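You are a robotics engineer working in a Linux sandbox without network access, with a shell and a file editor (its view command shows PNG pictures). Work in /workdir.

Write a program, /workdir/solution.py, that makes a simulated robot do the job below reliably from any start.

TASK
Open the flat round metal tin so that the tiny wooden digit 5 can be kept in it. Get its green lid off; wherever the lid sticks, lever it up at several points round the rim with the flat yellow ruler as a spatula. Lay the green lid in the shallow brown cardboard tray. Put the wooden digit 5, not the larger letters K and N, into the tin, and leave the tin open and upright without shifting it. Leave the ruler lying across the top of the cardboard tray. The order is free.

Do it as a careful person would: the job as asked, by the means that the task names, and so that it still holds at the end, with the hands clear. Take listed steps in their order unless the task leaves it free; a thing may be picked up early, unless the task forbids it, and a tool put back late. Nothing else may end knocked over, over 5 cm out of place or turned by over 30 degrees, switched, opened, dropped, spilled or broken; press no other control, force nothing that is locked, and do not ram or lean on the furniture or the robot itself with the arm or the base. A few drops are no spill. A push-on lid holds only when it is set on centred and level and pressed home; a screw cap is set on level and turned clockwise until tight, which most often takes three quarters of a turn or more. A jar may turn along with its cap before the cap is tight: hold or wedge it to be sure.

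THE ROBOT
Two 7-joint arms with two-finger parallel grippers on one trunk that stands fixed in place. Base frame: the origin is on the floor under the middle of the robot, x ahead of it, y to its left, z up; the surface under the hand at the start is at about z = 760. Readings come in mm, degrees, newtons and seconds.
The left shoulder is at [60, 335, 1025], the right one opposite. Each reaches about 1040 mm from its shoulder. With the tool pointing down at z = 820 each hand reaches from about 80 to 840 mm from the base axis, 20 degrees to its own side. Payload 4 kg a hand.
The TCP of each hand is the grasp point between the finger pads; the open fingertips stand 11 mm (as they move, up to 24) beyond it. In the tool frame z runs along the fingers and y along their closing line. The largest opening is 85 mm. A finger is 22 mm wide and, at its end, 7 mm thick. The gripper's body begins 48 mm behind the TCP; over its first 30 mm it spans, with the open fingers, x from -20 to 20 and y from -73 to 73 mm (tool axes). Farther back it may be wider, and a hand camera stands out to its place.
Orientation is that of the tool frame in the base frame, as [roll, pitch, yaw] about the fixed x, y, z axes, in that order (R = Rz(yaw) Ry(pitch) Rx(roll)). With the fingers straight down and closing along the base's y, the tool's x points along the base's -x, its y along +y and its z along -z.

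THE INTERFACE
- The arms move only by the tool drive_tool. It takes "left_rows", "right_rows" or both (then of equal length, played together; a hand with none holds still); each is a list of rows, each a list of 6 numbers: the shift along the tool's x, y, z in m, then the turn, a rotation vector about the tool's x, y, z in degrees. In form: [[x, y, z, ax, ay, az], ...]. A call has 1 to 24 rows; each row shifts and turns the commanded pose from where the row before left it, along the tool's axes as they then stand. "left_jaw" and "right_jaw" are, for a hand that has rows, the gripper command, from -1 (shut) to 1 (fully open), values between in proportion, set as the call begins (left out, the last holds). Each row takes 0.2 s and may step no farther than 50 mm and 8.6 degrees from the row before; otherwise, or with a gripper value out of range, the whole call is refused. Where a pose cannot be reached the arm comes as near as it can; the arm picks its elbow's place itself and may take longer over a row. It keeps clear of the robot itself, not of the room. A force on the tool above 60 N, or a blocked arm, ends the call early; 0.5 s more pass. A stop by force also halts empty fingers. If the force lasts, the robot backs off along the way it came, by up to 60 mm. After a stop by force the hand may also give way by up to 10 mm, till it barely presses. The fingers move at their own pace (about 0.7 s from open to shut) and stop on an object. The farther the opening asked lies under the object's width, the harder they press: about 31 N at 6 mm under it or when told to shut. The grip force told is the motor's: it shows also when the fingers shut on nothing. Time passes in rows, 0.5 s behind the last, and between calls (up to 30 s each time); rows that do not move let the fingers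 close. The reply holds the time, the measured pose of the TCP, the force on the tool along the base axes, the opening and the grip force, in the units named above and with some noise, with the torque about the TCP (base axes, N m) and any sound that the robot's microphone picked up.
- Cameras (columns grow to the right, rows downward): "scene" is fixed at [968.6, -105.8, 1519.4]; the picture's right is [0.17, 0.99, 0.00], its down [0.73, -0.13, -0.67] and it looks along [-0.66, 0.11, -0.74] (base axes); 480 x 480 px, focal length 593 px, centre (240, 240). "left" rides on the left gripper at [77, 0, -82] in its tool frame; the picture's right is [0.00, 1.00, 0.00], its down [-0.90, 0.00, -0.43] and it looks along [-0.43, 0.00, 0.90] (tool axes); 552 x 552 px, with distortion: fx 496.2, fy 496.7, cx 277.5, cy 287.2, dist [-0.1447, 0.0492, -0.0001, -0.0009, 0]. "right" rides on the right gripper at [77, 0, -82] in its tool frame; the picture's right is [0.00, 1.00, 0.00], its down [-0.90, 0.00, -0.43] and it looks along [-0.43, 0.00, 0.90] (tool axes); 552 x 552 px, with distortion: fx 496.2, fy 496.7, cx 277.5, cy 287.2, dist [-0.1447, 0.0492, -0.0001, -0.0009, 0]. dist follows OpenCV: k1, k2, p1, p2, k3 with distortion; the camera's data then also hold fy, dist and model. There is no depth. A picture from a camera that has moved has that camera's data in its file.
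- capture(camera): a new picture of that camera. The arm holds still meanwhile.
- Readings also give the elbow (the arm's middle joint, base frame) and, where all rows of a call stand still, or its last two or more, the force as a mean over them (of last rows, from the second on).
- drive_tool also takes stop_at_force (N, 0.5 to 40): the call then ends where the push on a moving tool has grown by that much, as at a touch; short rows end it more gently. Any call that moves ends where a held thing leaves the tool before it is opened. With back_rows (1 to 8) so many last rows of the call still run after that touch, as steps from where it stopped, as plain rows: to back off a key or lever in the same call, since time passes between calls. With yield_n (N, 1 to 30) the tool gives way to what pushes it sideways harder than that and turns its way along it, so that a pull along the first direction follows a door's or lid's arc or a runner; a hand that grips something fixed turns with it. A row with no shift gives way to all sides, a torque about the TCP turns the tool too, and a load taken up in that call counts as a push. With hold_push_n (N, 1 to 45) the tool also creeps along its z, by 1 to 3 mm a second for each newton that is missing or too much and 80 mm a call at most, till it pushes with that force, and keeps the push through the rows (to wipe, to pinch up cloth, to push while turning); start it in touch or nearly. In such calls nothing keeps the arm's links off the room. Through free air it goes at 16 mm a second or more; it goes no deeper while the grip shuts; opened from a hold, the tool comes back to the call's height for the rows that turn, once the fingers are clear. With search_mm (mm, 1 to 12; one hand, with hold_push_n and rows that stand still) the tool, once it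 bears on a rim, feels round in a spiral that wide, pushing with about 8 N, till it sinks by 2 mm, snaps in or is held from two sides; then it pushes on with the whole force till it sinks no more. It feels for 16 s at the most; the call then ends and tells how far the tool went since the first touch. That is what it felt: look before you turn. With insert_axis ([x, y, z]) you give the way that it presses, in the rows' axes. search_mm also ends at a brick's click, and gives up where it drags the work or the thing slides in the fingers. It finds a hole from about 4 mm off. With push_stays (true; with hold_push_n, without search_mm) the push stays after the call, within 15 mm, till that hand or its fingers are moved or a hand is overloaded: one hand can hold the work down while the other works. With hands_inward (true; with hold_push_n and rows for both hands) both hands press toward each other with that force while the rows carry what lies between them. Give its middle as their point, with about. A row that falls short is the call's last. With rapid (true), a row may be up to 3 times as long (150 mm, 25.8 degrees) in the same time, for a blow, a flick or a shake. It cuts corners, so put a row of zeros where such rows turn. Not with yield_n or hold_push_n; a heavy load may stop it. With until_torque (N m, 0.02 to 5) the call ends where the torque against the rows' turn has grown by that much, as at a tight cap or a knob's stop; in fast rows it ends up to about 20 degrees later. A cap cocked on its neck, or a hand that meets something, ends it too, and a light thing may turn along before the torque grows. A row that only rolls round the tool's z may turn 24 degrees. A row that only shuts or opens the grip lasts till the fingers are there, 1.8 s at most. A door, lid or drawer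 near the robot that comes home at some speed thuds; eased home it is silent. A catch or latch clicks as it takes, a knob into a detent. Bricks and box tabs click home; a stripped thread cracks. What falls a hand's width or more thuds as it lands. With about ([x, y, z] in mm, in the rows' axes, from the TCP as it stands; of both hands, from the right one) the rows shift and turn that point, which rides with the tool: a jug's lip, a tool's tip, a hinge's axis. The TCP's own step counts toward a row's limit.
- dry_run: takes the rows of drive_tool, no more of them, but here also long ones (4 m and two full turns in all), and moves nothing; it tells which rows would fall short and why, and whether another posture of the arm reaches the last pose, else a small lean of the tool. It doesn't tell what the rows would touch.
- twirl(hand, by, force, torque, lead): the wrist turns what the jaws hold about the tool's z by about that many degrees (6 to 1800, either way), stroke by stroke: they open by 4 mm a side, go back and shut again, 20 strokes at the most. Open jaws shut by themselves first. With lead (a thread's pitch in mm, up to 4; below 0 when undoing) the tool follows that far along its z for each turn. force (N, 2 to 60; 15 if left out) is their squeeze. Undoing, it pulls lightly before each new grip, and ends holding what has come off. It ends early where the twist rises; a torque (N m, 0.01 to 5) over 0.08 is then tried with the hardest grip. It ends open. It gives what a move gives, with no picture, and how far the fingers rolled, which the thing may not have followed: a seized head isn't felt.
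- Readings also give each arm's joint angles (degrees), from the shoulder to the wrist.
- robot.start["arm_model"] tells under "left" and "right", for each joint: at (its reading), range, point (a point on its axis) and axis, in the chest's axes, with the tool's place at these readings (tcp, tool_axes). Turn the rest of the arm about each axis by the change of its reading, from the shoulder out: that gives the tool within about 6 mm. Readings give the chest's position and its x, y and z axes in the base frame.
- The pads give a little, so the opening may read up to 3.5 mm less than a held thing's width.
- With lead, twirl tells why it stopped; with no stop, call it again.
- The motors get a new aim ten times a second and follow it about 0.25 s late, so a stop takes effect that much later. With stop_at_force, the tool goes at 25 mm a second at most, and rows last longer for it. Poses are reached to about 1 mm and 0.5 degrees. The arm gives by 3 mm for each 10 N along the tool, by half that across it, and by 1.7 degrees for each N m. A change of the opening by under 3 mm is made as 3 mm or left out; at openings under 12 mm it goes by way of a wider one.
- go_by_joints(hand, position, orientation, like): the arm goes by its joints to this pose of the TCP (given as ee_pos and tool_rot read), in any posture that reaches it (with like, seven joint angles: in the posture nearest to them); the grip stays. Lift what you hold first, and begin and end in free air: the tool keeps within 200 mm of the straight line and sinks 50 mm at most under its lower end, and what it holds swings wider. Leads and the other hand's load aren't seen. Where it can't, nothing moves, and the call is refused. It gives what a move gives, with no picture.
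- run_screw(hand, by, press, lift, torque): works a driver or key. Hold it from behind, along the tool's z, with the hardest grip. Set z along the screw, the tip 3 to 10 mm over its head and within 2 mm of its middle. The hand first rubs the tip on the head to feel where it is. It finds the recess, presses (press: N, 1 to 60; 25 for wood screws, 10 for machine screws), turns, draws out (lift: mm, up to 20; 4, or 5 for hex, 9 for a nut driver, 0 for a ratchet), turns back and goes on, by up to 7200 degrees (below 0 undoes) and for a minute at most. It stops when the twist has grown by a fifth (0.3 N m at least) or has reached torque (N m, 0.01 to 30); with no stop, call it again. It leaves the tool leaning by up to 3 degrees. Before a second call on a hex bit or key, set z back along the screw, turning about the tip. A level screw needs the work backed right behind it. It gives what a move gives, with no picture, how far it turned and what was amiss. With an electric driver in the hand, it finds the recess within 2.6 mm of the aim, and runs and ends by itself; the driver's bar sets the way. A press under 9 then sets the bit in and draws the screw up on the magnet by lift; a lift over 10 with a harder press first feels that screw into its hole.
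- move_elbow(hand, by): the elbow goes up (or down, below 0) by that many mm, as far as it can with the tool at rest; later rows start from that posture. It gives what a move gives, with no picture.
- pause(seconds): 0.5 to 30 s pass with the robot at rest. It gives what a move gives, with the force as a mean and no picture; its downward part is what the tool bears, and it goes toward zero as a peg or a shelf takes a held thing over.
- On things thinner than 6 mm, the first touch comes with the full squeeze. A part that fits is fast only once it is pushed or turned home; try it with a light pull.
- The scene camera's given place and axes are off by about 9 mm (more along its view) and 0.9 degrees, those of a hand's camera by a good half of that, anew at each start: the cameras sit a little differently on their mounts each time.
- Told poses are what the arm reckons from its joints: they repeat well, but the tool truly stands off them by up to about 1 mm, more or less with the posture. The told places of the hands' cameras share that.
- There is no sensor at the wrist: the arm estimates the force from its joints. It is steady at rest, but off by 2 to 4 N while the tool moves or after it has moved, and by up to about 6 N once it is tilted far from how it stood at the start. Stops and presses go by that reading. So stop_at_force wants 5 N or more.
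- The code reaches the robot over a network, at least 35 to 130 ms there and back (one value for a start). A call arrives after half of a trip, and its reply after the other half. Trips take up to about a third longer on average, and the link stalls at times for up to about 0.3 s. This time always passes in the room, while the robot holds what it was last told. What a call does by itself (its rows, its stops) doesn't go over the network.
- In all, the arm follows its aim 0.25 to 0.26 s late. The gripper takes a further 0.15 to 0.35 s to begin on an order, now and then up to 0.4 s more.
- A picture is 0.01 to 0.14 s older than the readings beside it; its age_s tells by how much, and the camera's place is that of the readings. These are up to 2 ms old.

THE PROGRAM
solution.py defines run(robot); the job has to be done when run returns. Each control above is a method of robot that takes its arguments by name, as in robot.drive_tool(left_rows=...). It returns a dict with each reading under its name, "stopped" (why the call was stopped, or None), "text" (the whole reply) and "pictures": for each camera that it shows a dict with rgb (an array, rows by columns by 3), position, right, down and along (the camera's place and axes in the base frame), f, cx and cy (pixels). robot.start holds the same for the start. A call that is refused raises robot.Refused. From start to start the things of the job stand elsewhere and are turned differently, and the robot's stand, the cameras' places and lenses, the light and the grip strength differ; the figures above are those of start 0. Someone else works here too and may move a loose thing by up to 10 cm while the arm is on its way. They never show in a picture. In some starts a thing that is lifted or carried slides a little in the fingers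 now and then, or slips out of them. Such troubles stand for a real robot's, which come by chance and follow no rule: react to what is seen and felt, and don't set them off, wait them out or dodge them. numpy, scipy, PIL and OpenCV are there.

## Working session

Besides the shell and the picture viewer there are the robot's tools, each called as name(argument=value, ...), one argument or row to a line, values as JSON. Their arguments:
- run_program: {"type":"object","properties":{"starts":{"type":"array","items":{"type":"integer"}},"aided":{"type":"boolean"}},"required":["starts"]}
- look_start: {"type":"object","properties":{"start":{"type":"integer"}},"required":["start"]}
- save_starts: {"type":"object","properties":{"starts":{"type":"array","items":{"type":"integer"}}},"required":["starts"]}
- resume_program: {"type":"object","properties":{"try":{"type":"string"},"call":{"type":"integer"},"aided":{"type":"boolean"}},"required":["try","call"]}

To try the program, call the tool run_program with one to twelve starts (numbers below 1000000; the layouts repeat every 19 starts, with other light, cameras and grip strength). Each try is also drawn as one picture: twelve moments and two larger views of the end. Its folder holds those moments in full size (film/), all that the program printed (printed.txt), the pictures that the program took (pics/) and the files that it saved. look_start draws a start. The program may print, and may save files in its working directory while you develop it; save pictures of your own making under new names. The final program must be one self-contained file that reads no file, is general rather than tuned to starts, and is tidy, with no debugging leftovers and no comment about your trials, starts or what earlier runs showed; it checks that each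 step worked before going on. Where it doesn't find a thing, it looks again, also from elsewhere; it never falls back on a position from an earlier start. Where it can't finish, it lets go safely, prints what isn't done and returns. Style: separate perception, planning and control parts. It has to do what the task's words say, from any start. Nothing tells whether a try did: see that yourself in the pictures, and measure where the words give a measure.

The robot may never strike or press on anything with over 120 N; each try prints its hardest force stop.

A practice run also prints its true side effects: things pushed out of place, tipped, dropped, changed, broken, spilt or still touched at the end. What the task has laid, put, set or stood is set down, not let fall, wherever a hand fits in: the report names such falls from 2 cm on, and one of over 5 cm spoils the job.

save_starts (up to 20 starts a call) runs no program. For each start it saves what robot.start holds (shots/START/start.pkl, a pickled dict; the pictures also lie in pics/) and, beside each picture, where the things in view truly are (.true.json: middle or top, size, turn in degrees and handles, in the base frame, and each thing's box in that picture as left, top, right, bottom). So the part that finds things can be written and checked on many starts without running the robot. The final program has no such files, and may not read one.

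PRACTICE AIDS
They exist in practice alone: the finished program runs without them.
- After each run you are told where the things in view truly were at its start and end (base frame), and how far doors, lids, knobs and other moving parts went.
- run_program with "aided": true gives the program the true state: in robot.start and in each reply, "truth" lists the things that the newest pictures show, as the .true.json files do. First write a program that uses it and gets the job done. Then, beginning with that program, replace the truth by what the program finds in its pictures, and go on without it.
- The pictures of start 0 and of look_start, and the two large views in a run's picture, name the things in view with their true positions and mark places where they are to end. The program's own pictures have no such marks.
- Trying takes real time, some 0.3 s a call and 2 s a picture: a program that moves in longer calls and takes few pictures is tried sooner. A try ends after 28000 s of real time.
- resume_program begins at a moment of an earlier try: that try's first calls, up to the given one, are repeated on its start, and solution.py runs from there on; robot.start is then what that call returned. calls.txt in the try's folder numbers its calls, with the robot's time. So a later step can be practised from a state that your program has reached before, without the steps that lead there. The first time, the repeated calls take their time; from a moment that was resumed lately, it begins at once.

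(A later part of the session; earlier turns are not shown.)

View /workdir/dev/m.png

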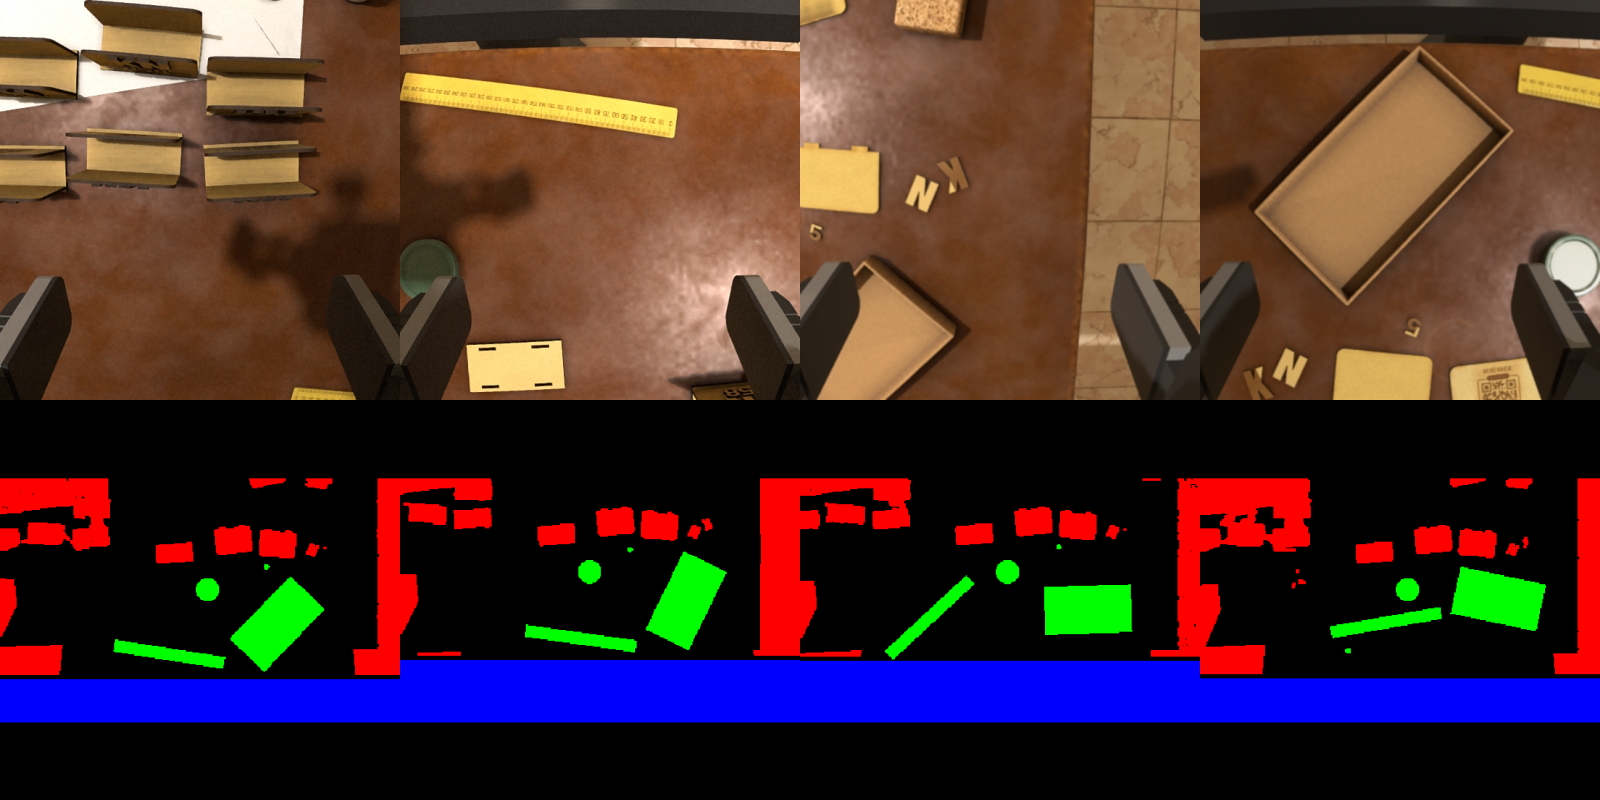

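```bash
cd /workdir && wc -l src/*.py && cat src/a_head.py src/b_perc.py
```

```text
  171 src/a_head.py
  467 src/b_perc.py
  356 src/c_plan.py
  123 src/d_ctrl.py
  366 src/e_job.py
   57 src/z_dev.py
 1540 total
"""Open the tin, lay its lid in the tray, put the digit 5 in the tin, lay the ruler across the tray.

Lengths are in mm, angles in degrees and places in the base frame, unless a name says otherwise.
"""
import copy
import itertools
import math
from dataclasses import dataclass, field, replace
from functools import cached_property

import cv2
import numpy as np
from scipy.optimize import least_squares
from scipy.spatial.transform import Rotation

# ======================================================================================
# The things, the robot and plain geometry
# ======================================================================================

TABLE_Z = 760.0
LID_RADIUS, LID_HEIGHT = 33.0, 9.0
LID_SEAT_Z = TABLE_Z + 11.0          # lower edge of the lid while it sits on the tin
TIN_RADIUS, TIN_HEIGHT, TIN_FLOOR = 29.0, 15.0, 3.5
RULER_LENGTH, RULER_WIDTH, RULER_HEIGHT = 312.0, 34.0, 3.0
TRAY_LENGTH, TRAY_WIDTH, TRAY_HEIGHT, TRAY_FLOOR = 244.0, 134.0, 25.0, 4.0
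DIGIT_WIDTH, DIGIT_HEIGHT = 14.0, 3.0
DIGIT_WIDTHS = ((90, DIGIT_WIDTH), (75, 16.5), (105, 16.5), (60, 18.5), (120, 18.5), (0, 18.0))     # by the hand's yaw

FULL_OPENING = 85.0
SHOULDERS = {"left": np.array([60.0, 335.0]), "right": np.array([60.0, -335.0])}
SIGNS = {"left": 1.0, "right": -1.0}


def fingertip(opening):
    """How far the fingertips stand beyond the TCP at an opening."""
    return float(np.interp(opening, [0, 18, 24, 34, 42, 55, 66, 72, 85],
                           [24.2, 24.4, 24.0, 23.3, 22.3, 19.9, 17.4, 15.5, 11.0]))


def turn(vector):
    """The matrix of a rotation vector."""
    return Rotation.from_rotvec(np.asarray(vector, float), degrees=True).as_matrix()


def tool_axes(yaw, tilt=0.0):
    """The hand with its fingers down and its camera on the side away from the yaw; a tilt swings
    the fingertips toward the camera's side."""
    return turn([0, 0, yaw]) @ np.diag([-1.0, 1.0, -1.0]) @ turn([0, tilt, 0])


def heading(angle):
    return np.array([math.cos(math.radians(angle)), math.sin(math.radians(angle))])


def bearing(vector):
    return math.degrees(math.atan2(vector[1], vector[0]))


def nearest_turn(angle, to, period=360.0):
    """The angle plus whole periods, as near as can be to another."""
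    return to + (angle - to + period / 2) % period - period / 2


def lifted(xy, z):
    """Points of the plane, given a height."""
    xy = np.asarray(xy, float)
    return np.concatenate([xy, np.broadcast_to(np.asarray(z, float)[..., None], xy.shape[:-1] + (1,))], -1)


def distance(a, b):
    return float(np.linalg.norm(np.asarray(a)[:2] - np.asarray(b)[:2]))


@dataclass(frozen=True)
class Place:
    """How a thing lies: the middle of its underside, the direction of its length, and the angles
    at which its length and its width rise."""
    xy: np.ndarray
    yaw: float = 0.0
    z: float = TABLE_Z
    slope: float = 0.0
    roll: float = 0.0

    @property
    def axes(self):
        return np.array([heading(self.yaw), heading(self.yaw + 90)])

    @cached_property
    def frame(self):
        return Rotation.from_euler("xyz", [self.roll, -self.slope, self.yaw], degrees=True).as_matrix()

    def to_base(self, local):
        return self.xy + np.asarray(local, float) @ self.axes

    def to_local(self, xy):
        return (np.asarray(xy, float) - self.xy) @ self.axes.T

    def lies_on(self, level):
        return abs(self.z - level) + abs(self.slope) + abs(self.roll) < 0.1

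    def to_space(self, local, height=0.0):
        """Points of the thing, at a height above its underside, with its lean taken into account."""
        return lifted(self.xy, self.z) + lifted(local, height) @ self.frame.T


class Prism:
    """A disc or box, solid or only a wall: points of its outline, their outward normals, two heights."""

    def __init__(self, top, bottom=0.0, radius=0.0, length=0.0, width=0.0, wall=math.inf, spacing=3.0):
        self.top, self.bottom, self.wall = top, bottom, wall
        self.radius, self.length, self.width = radius, length, width
        if radius:
            self.normals = np.array([heading(angle) for angle in range(0, 360, 3)])
            self.points = radius * self.normals
            return
        points, normals = [], []
        for normal in np.array([[1.0, 0.0], [-1.0, 0.0], [0.0, 1.0], [0.0, -1.0]]):
            depth, span = (length, width) if normal[0] else (width, length)
            for along in np.linspace(4 - span / 2, span / 2 - 4, max(14, int(span / spacing))):
                points.append(normal * depth / 2 + normal[::-1] * along)
                normals.append(normal)
        self.points, self.normals = np.array(points), np.array(normals)
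        self.ends = self.normals[:, 0] != 0

    def gap(self, place, xy):
        """How far points of the plane lie from the shape; below 0 within it."""
        local = np.abs(place.to_local(xy))
        if self.radius:
            outside = np.linalg.norm(local, axis=-1) - self.radius
        else:
            beyond = local - [self.length / 2, self.width / 2]
            outside = np.linalg.norm(np.maximum(beyond, 0), axis=-1) + np.minimum(beyond.max(-1), 0)
        return np.maximum(outside, -outside - self.wall)

    def heights(self, place):
        """The heights of the underside, all round the outline."""
        return place.to_space(self.points)[:, 2]

    def summit(self, place):
        """The height of the highest point."""
        half = np.array([self.length, self.width]) / 2 + self.radius
        return place.z + self.top + half @ np.abs(place.frame[2, :2])

    def silhouette(self, place, eye):
        """Points and level normals of the outline against the background, as seen from a point."""
        sides = lifted(self.normals, 0.0) @ place.frame.T
        side_shows = ((eye - place.to_space(self.points)) * sides).sum(1) > 0
        points = place.to_space(self.points, np.where(side_shows, self.bottom, self.top))
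        return points, lifted(self.normals @ place.axes, 0.0)


LID = Prism(7.5, bottom=1.5, radius=32.0)     # its green part, above the bare bead of its edge
WHOLE_LID = Prism(LID_HEIGHT, radius=LID_RADIUS)
TIN = Prism(TIN_HEIGHT, bottom=TIN_HEIGHT, radius=TIN_RADIUS)
TRAY = Prism(TRAY_HEIGHT, length=TRAY_LENGTH, width=TRAY_WIDTH, spacing=4.0)
TRAY_WALL = Prism(TRAY_HEIGHT, length=TRAY_LENGTH, width=TRAY_WIDTH, wall=6.0)
TRAY_BOTTOM = Prism(TRAY_FLOOR, length=TRAY_LENGTH, width=TRAY_WIDTH)
RULER = Prism(RULER_HEIGHT, length=RULER_LENGTH, width=RULER_WIDTH)
DIGIT = Prism(DIGIT_HEIGHT, radius=8.0)


class Trouble(Exception):
    """A step did not go as it should."""


class Slip(Trouble):
    """The held thing has moved in the fingers or left them."""


class Stuck(Trouble):
    """A step did not go as it should, and is unlikely to when tried again."""


# ======================================================================================
# Perception
# ======================================================================================

WORK_MIDDLE, WORK_HALF = np.array([440.0, 20.0]), (340.0, 560.0)     # the part of the table in reach


def ramp(values, low, high):
    return np.clip((values - low) / (high - low), 0.0, 1.0).astype(np.float32)


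def picture_axes(picture):
    return np.array([picture[key] for key in ("right", "down", "along")], float)


class Camera:
    """A hand camera: what has been learnt about its mount and its colours."""

    def __init__(self, picture, tcp, tool):
        self.tool_to_camera = picture_axes(picture) @ tool
        self.offset = tool.T @ (np.array(picture["position"], float) - tcp)
        self.correction = np.zeros(6)    # shift and turn of the true camera, in its told axes
        self.table_tint = 0.38


class View:
    """One picture of a hand camera, with the geometry and the colour cues to measure in it."""

    def __init__(self, picture, camera, tcp, opening):
        self.camera, self.tcp, self.opening = camera, tcp, opening
        self.tool = picture_axes(picture).T @ camera.tool_to_camera
        self.rgb = cv2.GaussianBlur(np.asarray(picture["rgb"], np.float32), (0, 0), 0.7)
        self.focal = np.array([picture["f"], picture.get("fy", picture["f"])], float)
        self.centre = np.array([picture["cx"], picture["cy"]], float)
        self.dist = np.array(picture.get("dist", np.zeros(5)), float)

    def from_hand(self):
        """The same picture as if the hand stood upright at the origin, to measure what it holds."""
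        view = copy.copy(self)
        view.tcp, view.tool = np.zeros(3), tool_axes(0.0)
        return view

    def frame(self, correction=None):
        """The camera's true place and axes."""
        correction = self.camera.correction if correction is None else correction
        axes = self.camera.tool_to_camera @ self.tool.T
        return self.tcp + self.tool @ self.camera.offset + correction[:3] @ axes, turn(correction[3:]) @ axes

    def project(self, points):
        origin, axes = self.frame()
        local = (points - origin) @ axes.T
        ray = local[..., :2] / np.maximum(local[..., 2:], 1e-3)
        x, y = ray[..., 0], ray[..., 1]
        k1, k2, p1, p2, k3 = self.dist
        r2 = np.minimum(x * x + y * y, 1.2)
        gain = 1 + r2 * (k1 + r2 * (k2 + r2 * k3))
        bent = np.stack([x * (gain + 2 * p1 * y) + p2 * (r2 + 2 * x * x),
                         y * (gain + 2 * p2 * x) + p1 * (r2 + 2 * y * y)], -1)
        far = np.abs(ray).max(-1, keepdims=True) > 2.0
        return np.clip(np.where(far, ray, bent) * self.focal + self.centre, -5e3, 5e3)

    def sample(self, cue, points):
        """A cue at a 2-D array of points (0 where it cannot be read), and where it can be read."""
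        pixels = self.project(points).astype(np.float32)
        values = cv2.remap(getattr(self, cue), pixels, None, cv2.INTER_LINEAR)
        seen = (cv2.remap(self.clear, pixels, None, cv2.INTER_NEAREST) > 0) & np.isfinite(values)
        return np.where(seen, values, 0.0).astype(np.float32), seen

    @cached_property
    def clear(self):
        """The pixels that the hand's own fingers do not cover."""
        mask = np.zeros(self.rgb.shape[:2], np.uint8)
        mask[2:-2, 2:-2] = 1
        slack = 1.0 if self.camera.correction.any() else 6.0
        inner, tip = self.opening / 2 - slack, fingertip(self.opening)
        blocks = [(11 + slack, inner, inner + 10 + 2 * slack, tip - 38, tip + slack),
                  (16 + slack, inner + 4, inner + 30 + 2 * slack, -48, tip - 32 + slack)]
        for side in (-1, 1):
            for half, y0, y1, z0, z1 in blocks:
                corners = np.array([[x, side * y, z] for x in (-half, half) for y in (y0, y1) for z in (z0, z1)])
                pixels = self.project(self.tcp + corners @ self.tool.T)
                cv2.fillConvexPoly(mask, cv2.convexHull(pixels.astype(np.int32)), 0)
        return mask

    @cached_property
    def brightest(self):
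        """The level at which the picture is burnt out, which goes with its exposure."""
        return max(float(np.percentile(self.rgb[::2, ::2, 1], 99.9)), 210.0)

    @cached_property
    def yellowness(self):
        """Hue from red to yellow, less the table's; much the same in shadow and in sheen."""
        red, green, blue = np.moveaxis(self.rgb, -1, 0)
        tint = self.camera.table_tint
        return (green - blue + 8 * tint) / (np.maximum(red - blue, 0) + 8) - tint

    @cached_property
    def greenness(self):
        red, green = self.rgb[..., 0], self.rgb[..., 1]
        return (green - red) / (green + red + 20)

    @cached_property
    def saturation(self):
        red, blue = self.rgb[..., 0], self.rgb[..., 2]
        return (red - blue) / (red + 10)

    @cached_property
    def unlike_table(self):
        """How much yellower a pixel is than table of its paleness; unknown in white glare."""
        glare = (self.rgb[..., 0] > 0.97 * self.brightest) & (self.rgb[..., 2] > 0.8 * self.brightest)
        paleness = np.where(self.rgb[..., 0] > 60, 0.55 - self.saturation, 0.0)
        return np.where(glare, np.nan, self.yellowness + 0.2 * paleness)

    # The cues below run from 0 off a thing to 1 on it.

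    @cached_property
    def green(self):
        bright = ramp(self.rgb[..., 1], 70.0, 150.0)
        return ramp(self.greenness - 0.04 * bright, 0.0, 0.03) * ramp(self.rgb[..., 1] - self.rgb[..., 2], 0.0, 6.0)

    @cached_property
    def not_red(self):
        return ramp(self.greenness, -0.10, 0.06)

    @cached_property
    def metal(self):
        pale = ramp(self.greenness, -0.17, -0.10) * ramp(-self.saturation, -0.55, -0.42)
        grey = np.maximum(ramp(self.greenness, -0.035, -0.015), self.white)
        return pale * np.maximum(ramp(self.yellowness, -0.04, 0.04), grey) * (1 - self.green)

    @cached_property
    def white(self):
        return ramp(self.rgb[..., 1] - self.brightest, -9.0, -2.0) * ramp(-self.saturation, -0.35, -0.25)

    @cached_property
    def yellow(self):
        vivid = ramp(self.yellowness + 0.5 * (self.saturation - 0.55), 0.15, 0.3)
        return np.maximum(vivid * ramp(-self.greenness, -0.03, -0.005), self.white)

    @cached_property
    def yellow_share(self):
        """The share of a pixel that is yellow, which puts an edge at the same place in any light."""
        red, green, blue = np.moveaxis(self.rgb, -1, 0)
        excess = np.maximum(green - blue - self.camera.table_tint * (red - blue), 30 * self.white)
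        return excess / np.maximum(cv2.dilate(excess, np.ones((15, 15))), 5.0)

    @cached_property
    def tan(self):
        """Cardboard, wood and all else that is less red than the table."""
        return ramp(self.unlike_table, 0.03, 0.09)

    @cached_property
    def wood(self):
        return ramp(self.unlike_table, 0.0, 0.35)

    @cached_property
    def tinted(self):
        """Wood against bare metal."""
        return ramp(self.saturation, 0.1, 0.6)

    @cached_property
    def not_table(self):
        return np.maximum(ramp(self.unlike_table, 0.05, 0.11), ramp(self.greenness, -0.05, -0.02))


def learn_table_tint(views):
    """The table's hue: the most common one in a camera's first wide views."""
    tints = []
    for view in views:
        red, green, blue = view.rgb[(view.clear > 0) & (view.rgb[..., 0] < 250)].T
        coloured = red - blue > 25
        tints.append((green - blue)[coloured] / (red - blue)[coloured])
    tints = np.concatenate(tints)
    return float(np.median(tints[tints < 0.5]))


def grid_of(half, step):
    xs, ys = (np.arange(-int(extent / step), int(extent / step) + 1) * step for extent in half)
    return np.stack(np.meshgrid(xs, ys, indexing="ij"), -1)


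def evidence(views, cue, points):
    """How the views vote on a cue at some points: from -1 (off) to 1 (on), 0 where none can tell."""
    votes, voters = 0.0, 0
    for view in views:
        values, seen = view.sample(cue, points)
        votes, voters = votes + (2 * values - 1) * seen, voters + seen
    return (votes / np.maximum(voters, 1)).astype(np.float32)


def search(views, cue, prism, z, step, count=1, border=(4.0, 14.0)):
    """The places where a shape is most nearly filled by a cue and surrounded by none, best first."""
    grid = WORK_MIDDLE + grid_of(WORK_HALF, step)
    votes = evidence(views, cue, lifted(grid, z + prism.top))
    window = grid_of([np.linalg.norm(prism.points, axis=1).max() + border[1]] * 2, step)
    yaws = [0] if prism.radius else range(0, 180, 3)
    scores = []
    for yaw in yaws:
        gap = prism.gap(Place(np.zeros(2), yaw), window)
        inside, around = gap < 0, (gap > border[0]) & (gap < border[1])
        kernel = (inside / inside.sum() - around / around.sum()) / 2
        scores.append(cv2.filter2D(votes, -1, kernel, borderType=cv2.BORDER_CONSTANT))
    best, turns, places = np.max(scores, 0), np.argmax(scores, 0), []
    while len(places) < count and best.max() > 0.4:
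        peak = np.unravel_index(best.argmax(), best.shape)
        places.append(Place(grid[peak], float(yaws[turns[peak]]), z))
        best[np.linalg.norm(grid - grid[peak], axis=-1) < 20] = 0
    return places


def find_edges(view, cue, points, normals, reach):
    """Search along each normal, over some pixels at least, for the step down in a cue: offsets,
    where found, where in sight."""
    half, window = 24, 7
    pixels_per_mm = np.linalg.norm(view.project(points + normals) - view.project(points), axis=1)
    spacing = np.maximum(reach, 7.0 / np.maximum(pixels_per_mm, 0.5)) / half
    steps = np.outer(spacing, np.arange(-half - window, half + window + 1))
    values, seen = view.sample(cue, points[:, None] + steps[..., None] * normals[:, None])
    sums = np.cumsum(np.pad(values, ((0, 0), (1, 0))), 1)
    means = (sums[:, window:] - sums[:, :-window]) / window
    drop = means[:, :-window - 1] - means[:, window + 1:]
    rows, best = np.arange(len(points)), drop[:, 1:-1].argmax(1) + 1
    before, peak, after = drop[rows, best - 1], drop[rows, best], drop[rows, best + 1]
    fine = np.clip((after - before) / np.maximum(2 * (2 * peak - before - after), 1e-6), -1, 1)
    in_sight = seen.all(1)
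    return (best + fine - half) * spacing, in_sight & (peak > 0.35), in_sight


@dataclass(frozen=True)
class Fit:
    place: Place
    agreeing: np.ndarray     # for each point of the outline: its edge was seen where it should be
    in_sight: np.ndarray
    witnesses: int           # the number of views that bear out a fair part of the outline

    def holds(self, share, of_outline):
        """Enough of the outline was in sight, and enough of that showed the edge."""
        return self.in_sight.mean() >= of_outline and self.agreeing.sum() >= share * self.in_sight.sum()


def fit_outline(views, cue, prism, guess, reaches, tolerance, damping=()):
    """Slide and turn an outline onto the edges of a cue, searching over ever shorter reaches.
    Its height, slope and roll are fitted too, as far as a damping is given for each in turn."""
    place = guess
    stiffness = np.diag([0.05, 0.05, 1e9 if prism.radius else 0.05, *(*damping, 1e9, 1e9, 1e9)[:3]])
    for reach in reaches:
        measured = []
        for view in views:
            eye = view.frame()[0]
            points, normals = prism.silhouette(place, eye)
            across = lifted(normals[:, :2], ((points - eye) * normals).sum(1) / (eye[2] - points[:, 2]))
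            moments = np.radians(np.cross(points - lifted(place.xy, place.z), across))
            effects = np.column_stack([across[:, :2], moments[:, 2], across[:, 2],
                                       -moments[:, :2] @ place.axes[1], moments @ place.frame[:, 0]])
            measured.append((effects, *find_edges(view, cue, points, normals, reach)))
        effects, offsets, found, in_sight = map(np.array, zip(*measured))
        step = np.zeros(6)
        for scale in reach / np.array([1, 1, 2, 2, 4, 4, 6, 6]):
            weighted = effects[found].T / (1 + ((offsets - effects @ step)[found] / scale) ** 2) ** 2
            step = np.linalg.solve(weighted @ effects[found] + stiffness, weighted @ offsets[found])
        step[3 + len(damping):] = 0.0
        place = Place(place.xy + step[:2], *([place.yaw, place.z, place.slope, place.roll] + step[2:]))
    agreeing = found & (np.abs(offsets - effects @ step) < tolerance)
    return Fit(place, agreeing.any(0), in_sight.any(0), int((agreeing.mean(1) > 0.25).sum()))


def sight_lid(view, *guesses):
    """Where the closed tin's lid seems to be in one view, at the height that its size suggests, or None."""
    for guess in (*search([view], "green", LID, LID_SEAT_Z, 3.0, count=2), *guesses):
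        fit = fit_outline([view], "not_red", LID, guess, (20, 12, 6, 5), 3.0, damping=(0.002,))
        if fit.holds(0.7, 0.45) and abs(fit.place.z - LID_SEAT_Z) < 45:
            return fit.place
    return None


def find_lid(views):
    """The green lid, roughly and taken to sit on the tin, or None."""
    places = [place.xy for place in map(sight_lid, views) if place]
    return Place(np.median(places, 0), z=LID_SEAT_Z) if places else None


def calibrate(views, lid):
    """Correct a camera's mount so that its views of the closed tin agree; the lid's place, or None."""
    camera = views[0].camera
    before = camera.correction

    def misfits(unknown):
        errors = []
        for view, rays, heights in sightings:
            origin, axes = view.frame(unknown[:6])
            rays = rays @ axes
            xy = origin[:2] + rays[:, :2] * ((heights - origin[2]) / rays[:, 2])[:, None]
            errors.append(np.linalg.norm(xy - unknown[6:8], axis=1) - LID.radius - unknown[8])
        return errors

    def residuals(unknown):
        return np.concatenate(misfits(unknown) + [unknown[:3] / 20, unknown[3:6] / 2, unknown[8:]])

    for _ in range(3):
        sightings = []
        for view in views:
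            seeming = sight_lid(view, lid)
            if seeming:
                origin, axes = view.frame()
                points, normals = LID.silhouette(seeming, origin)
                offsets, found, _ = find_edges(view, "not_red", points, normals, 4.0)
                edge = (points + offsets[:, None] * normals)[found]
                sightings.append((view, (edge - origin) @ axes.T, edge[:, 2] + lid.z - seeming.z))
        if len(sightings) < len(views) - 1:
            break
        solution = least_squares(residuals, np.r_[camera.correction, lid.xy, 0], loss="soft_l1", f_scale=0.3).x
        camera.correction, lid = solution[:6], replace(lid, xy=solution[6:8])
        #DEV
        calibrate.info = (solution.round(2), [round(float(np.median(np.abs(e))), 2) for e in misfits(solution)])
        #END
    else:
        if max(np.median(np.abs(errors)) for errors in misfits(solution)) < 0.9:
            return lid
    camera.correction = before
    return None


def find_loose_lid(views):
    """The lid at any height and lean, from views from at least two sides, or None."""
    for guess in search(views, "green", LID, TABLE_Z + 8.0, 3.0, count=2):
        fit = fit_outline(views, "not_red", LID, guess, (14, 10, 6, 4, 3, 3), 1.5, damping=(0.02, 0.02, 0.02))
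        if fit.holds(0.6, 0.5) and fit.witnesses >= 2:
            return fit.place
    return None


def track_lid(view, guess):
    """The lid from a close view of a part of it near where it should be, or None."""
    fit = fit_outline([view], "not_red", LID, guess, (8, 4, 2.5, 2.5), 1.6)
    return fit.place if fit.holds(0.55, 0.25) else None


def find_open_tin(views, guess=None):
    """The bare metal of the open tin, near a guess or anywhere, or None."""
    for start in [guess] if guess else search(views, "metal", TIN, TABLE_Z, 3.0, count=3):
        fit = fit_outline(views, "metal", TIN, start, (10, 6, 4, 4), 1.5)
        inside = evidence(views, "metal", lifted(fit.place.xy + grid_of((19, 19), 2.0), TABLE_Z + TIN_HEIGHT))
        if fit.holds(0.55, 0.4) and inside.sum() > 0.2 * np.abs(inside).sum():
            return fit.place
    return None


def find_tray(views):
    for guess in search(views, "tan", TRAY, TABLE_Z, 4.0, count=2, border=(8.0, 24.0)):
        fit = fit_outline(views, "tan", TRAY, guess, (20, 12, 8, 8), 4.0)
        if fit.holds(0.6, 0.6):
            return fit.place
    return None


def find_ruler(views):
    """The ruler, taken to lie flat on the table, with at least one of its ends in sight, or None."""
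    for guess in search(views, "yellow", RULER, TABLE_Z, 3.0, count=2):
        fit = fit_outline(views, "yellow", RULER, guess, (14, 10, 6, 6), 3.0)
        if fit.holds(0.65, 0.3) and fit.agreeing[RULER.ends].sum() >= 8:
            return fit.place
    return None


def find_loose_ruler(views):
    """The ruler at any height and lean, from views from at least two sides, or None."""
    for guess in search(views, "yellow", RULER, TABLE_Z + 12.0, 3.0, count=2):
        for roll in (0.0, 30.0, -30.0):
            fit = fit_outline(views, "yellow", RULER, replace(guess, roll=roll), (24, 16, 10, 6, 4, 3), 1.5,
                              damping=(0.02, 0.02, 0.02))
            if fit.holds(0.75, 0.5) and fit.witnesses >= 2 and fit.agreeing[RULER.ends].sum() >= 8:
                return fit_outline(views, "yellow_share", RULER, fit.place, (3, 3), 1.5, (0.02, 0.02, 0.02)).place
    return None


def track_ruler(view, guess):
    """The ruler near a guess, or None; with neither end in sight it is not moved along itself."""
    fit = fit_outline([view], "yellow", RULER, guess, (8, 5, 3), 1.5)
    ends_agree = 2 * fit.agreeing[RULER.ends].sum() >= fit.in_sight[RULER.ends].sum() - 4
    return fit.place if fit.holds(0.7, 0.06) and ends_agree else None


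def track_held_ruler(view, guess):
    """How the ruler lies in the hand that holds it by an end, were that hand upright at the origin, or None."""
    views = [view.from_hand()]
    rough = fit_outline(views, "yellow", RULER, guess, (10, 6, 3, 2), 0.8, damping=(0.02, 0.05))
    if not rough.holds(0.6, 0.1) or rough.agreeing[RULER.ends].sum() < 7:
        return None
    return fit_outline(views, "yellow_share", RULER, rough.place, (2.5, 2.0), 0.8, damping=(0.02, 0.05)).place


def glyph_five(local):
    """The digit's face in its own axes; the bar and the stem are of lighter wood than the bowl."""
    x, y = local[..., 0], local[..., 1]
    bar = (x > -7) & (y < 9.2) & (((x < 6.3) & (y > 5.5)) | ((x < -3.3) & (y > -2.0)))
    radius = np.hypot(x, y + 2.5)
    bowl = (radius > 2.6) & (radius < 6.9) & ~((x < 0) & (y > -3.4) & (y < -2.0))
    return np.maximum(bar, 0.6 * bowl).astype(np.float32)


def match_digit(view, cue, guess, reach, step):
    """The best match of the digit, either face up, within a reach of a guess: (score, place)."""
    grid, window = guess.xy + grid_of([reach + 15] * 2, step), grid_of((15, 15), step)
    values, seen = view.sample(cue, lifted(grid, guess.z + DIGIT_HEIGHT))
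    if seen.mean() < 0.5:
        return 0.0, guess
    values = cv2.GaussianBlur(np.where(seen, values, np.median(values[seen])), (0, 0), 0.6 / step)
    values += np.random.default_rng(0).normal(0, 0.02, values.shape).astype(np.float32)

    def match(yaw, face):
        template = glyph_five(Place(np.zeros(2), yaw).to_local(window) * [face, 1])
        scores = cv2.matchTemplate(values, cv2.GaussianBlur(template, (0, 0), 0.8 / step), cv2.TM_CCOEFF_NORMED)
        peak = np.array(np.unravel_index(scores.argmax(), scores.shape))
        return float(scores.max()), yaw, face, tuple(peak + len(window) // 2)

    _, rough, face, _ = max(match(yaw, face) for yaw in range(0, 360, 10) for face in (1, -1))
    score, yaw, _, peak = max(match(rough + extra, face) for extra in range(-6, 7, 2))
    return score, Place(grid[peak], float(yaw), guess.z)


def find_digit(views):
    """The digit 5 among the small wooden things in sight, or None."""
    matches = [match_digit(view, "wood", guess, 7.0, 0.6) for view in views
               for guess in search([view], "tan", DIGIT, TABLE_Z, 1.5, count=6, border=(5.0, 11.0))]
    score, place = max(matches, key=lambda match: match[0], default=(0.0, None))
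    #DEV
    find_digit.info = sorted([(round(s, 2), p.xy.round().tolist()) for s, p in matches], reverse=True)[:6]
    #END
    return place if score > 0.8 else None


def track_digit(view, guess):
    """The digit, exactly, from a close view of where it should be, or None."""
    score, place = match_digit(view, "wood", guess, 9.0, 0.4)
    return place if score > 0.72 else None


def digit_in_tin(view, tin):
    floor = Place(tin.xy, 0.0, TABLE_Z + TIN_FLOOR)
    score, place = match_digit(view, "tinted", floor, 14.0, 0.5)
    #DEV
    digit_in_tin.info = round(score, 2)
    #END
    return score > 0.65 and distance(place.xy, tin.xy) < TIN_RADIUS - 8


class Clutter:
    """A map of where the table top was not seen to be bare, leaving out the things of the job."""
    STEP = 3.0

    def __init__(self, views, things):
        grid = WORK_MIDDLE + grid_of(WORK_HALF, self.STEP)
        votes = cv2.blur(evidence(views, "not_table", lifted(grid, TABLE_Z)), (2, 2))
        near_rows = grid[:, 0, 0] < WORK_MIDDLE[0] - 60
        off_table = near_rows & ((votes > 0).sum(1) > (votes < 0).sum(1))
        self.origin, self.table_edge = grid[0, 0], grid[off_table, 0, 0].max(initial=grid[0, 0, 0])
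        cells = (votes > -0.05) & (grid[..., 0] > self.table_edge + 10)
        for prism, place in things:
            cells &= prism.gap(place, grid) > 6 + 0.7 * (prism.summit(place) - TABLE_Z)
        self.cells = cv2.morphologyEx(cells.astype(np.uint8), cv2.MORPH_OPEN, np.ones((3, 3))) > 0

    def covers(self, xy):
        """Which of some points lie on clutter."""
        index = np.clip(np.rint((xy - self.origin) / self.STEP).astype(int), 0, np.array(self.cells.shape) - 1)
        return self.cells[index[..., 0], index[..., 1]]
```

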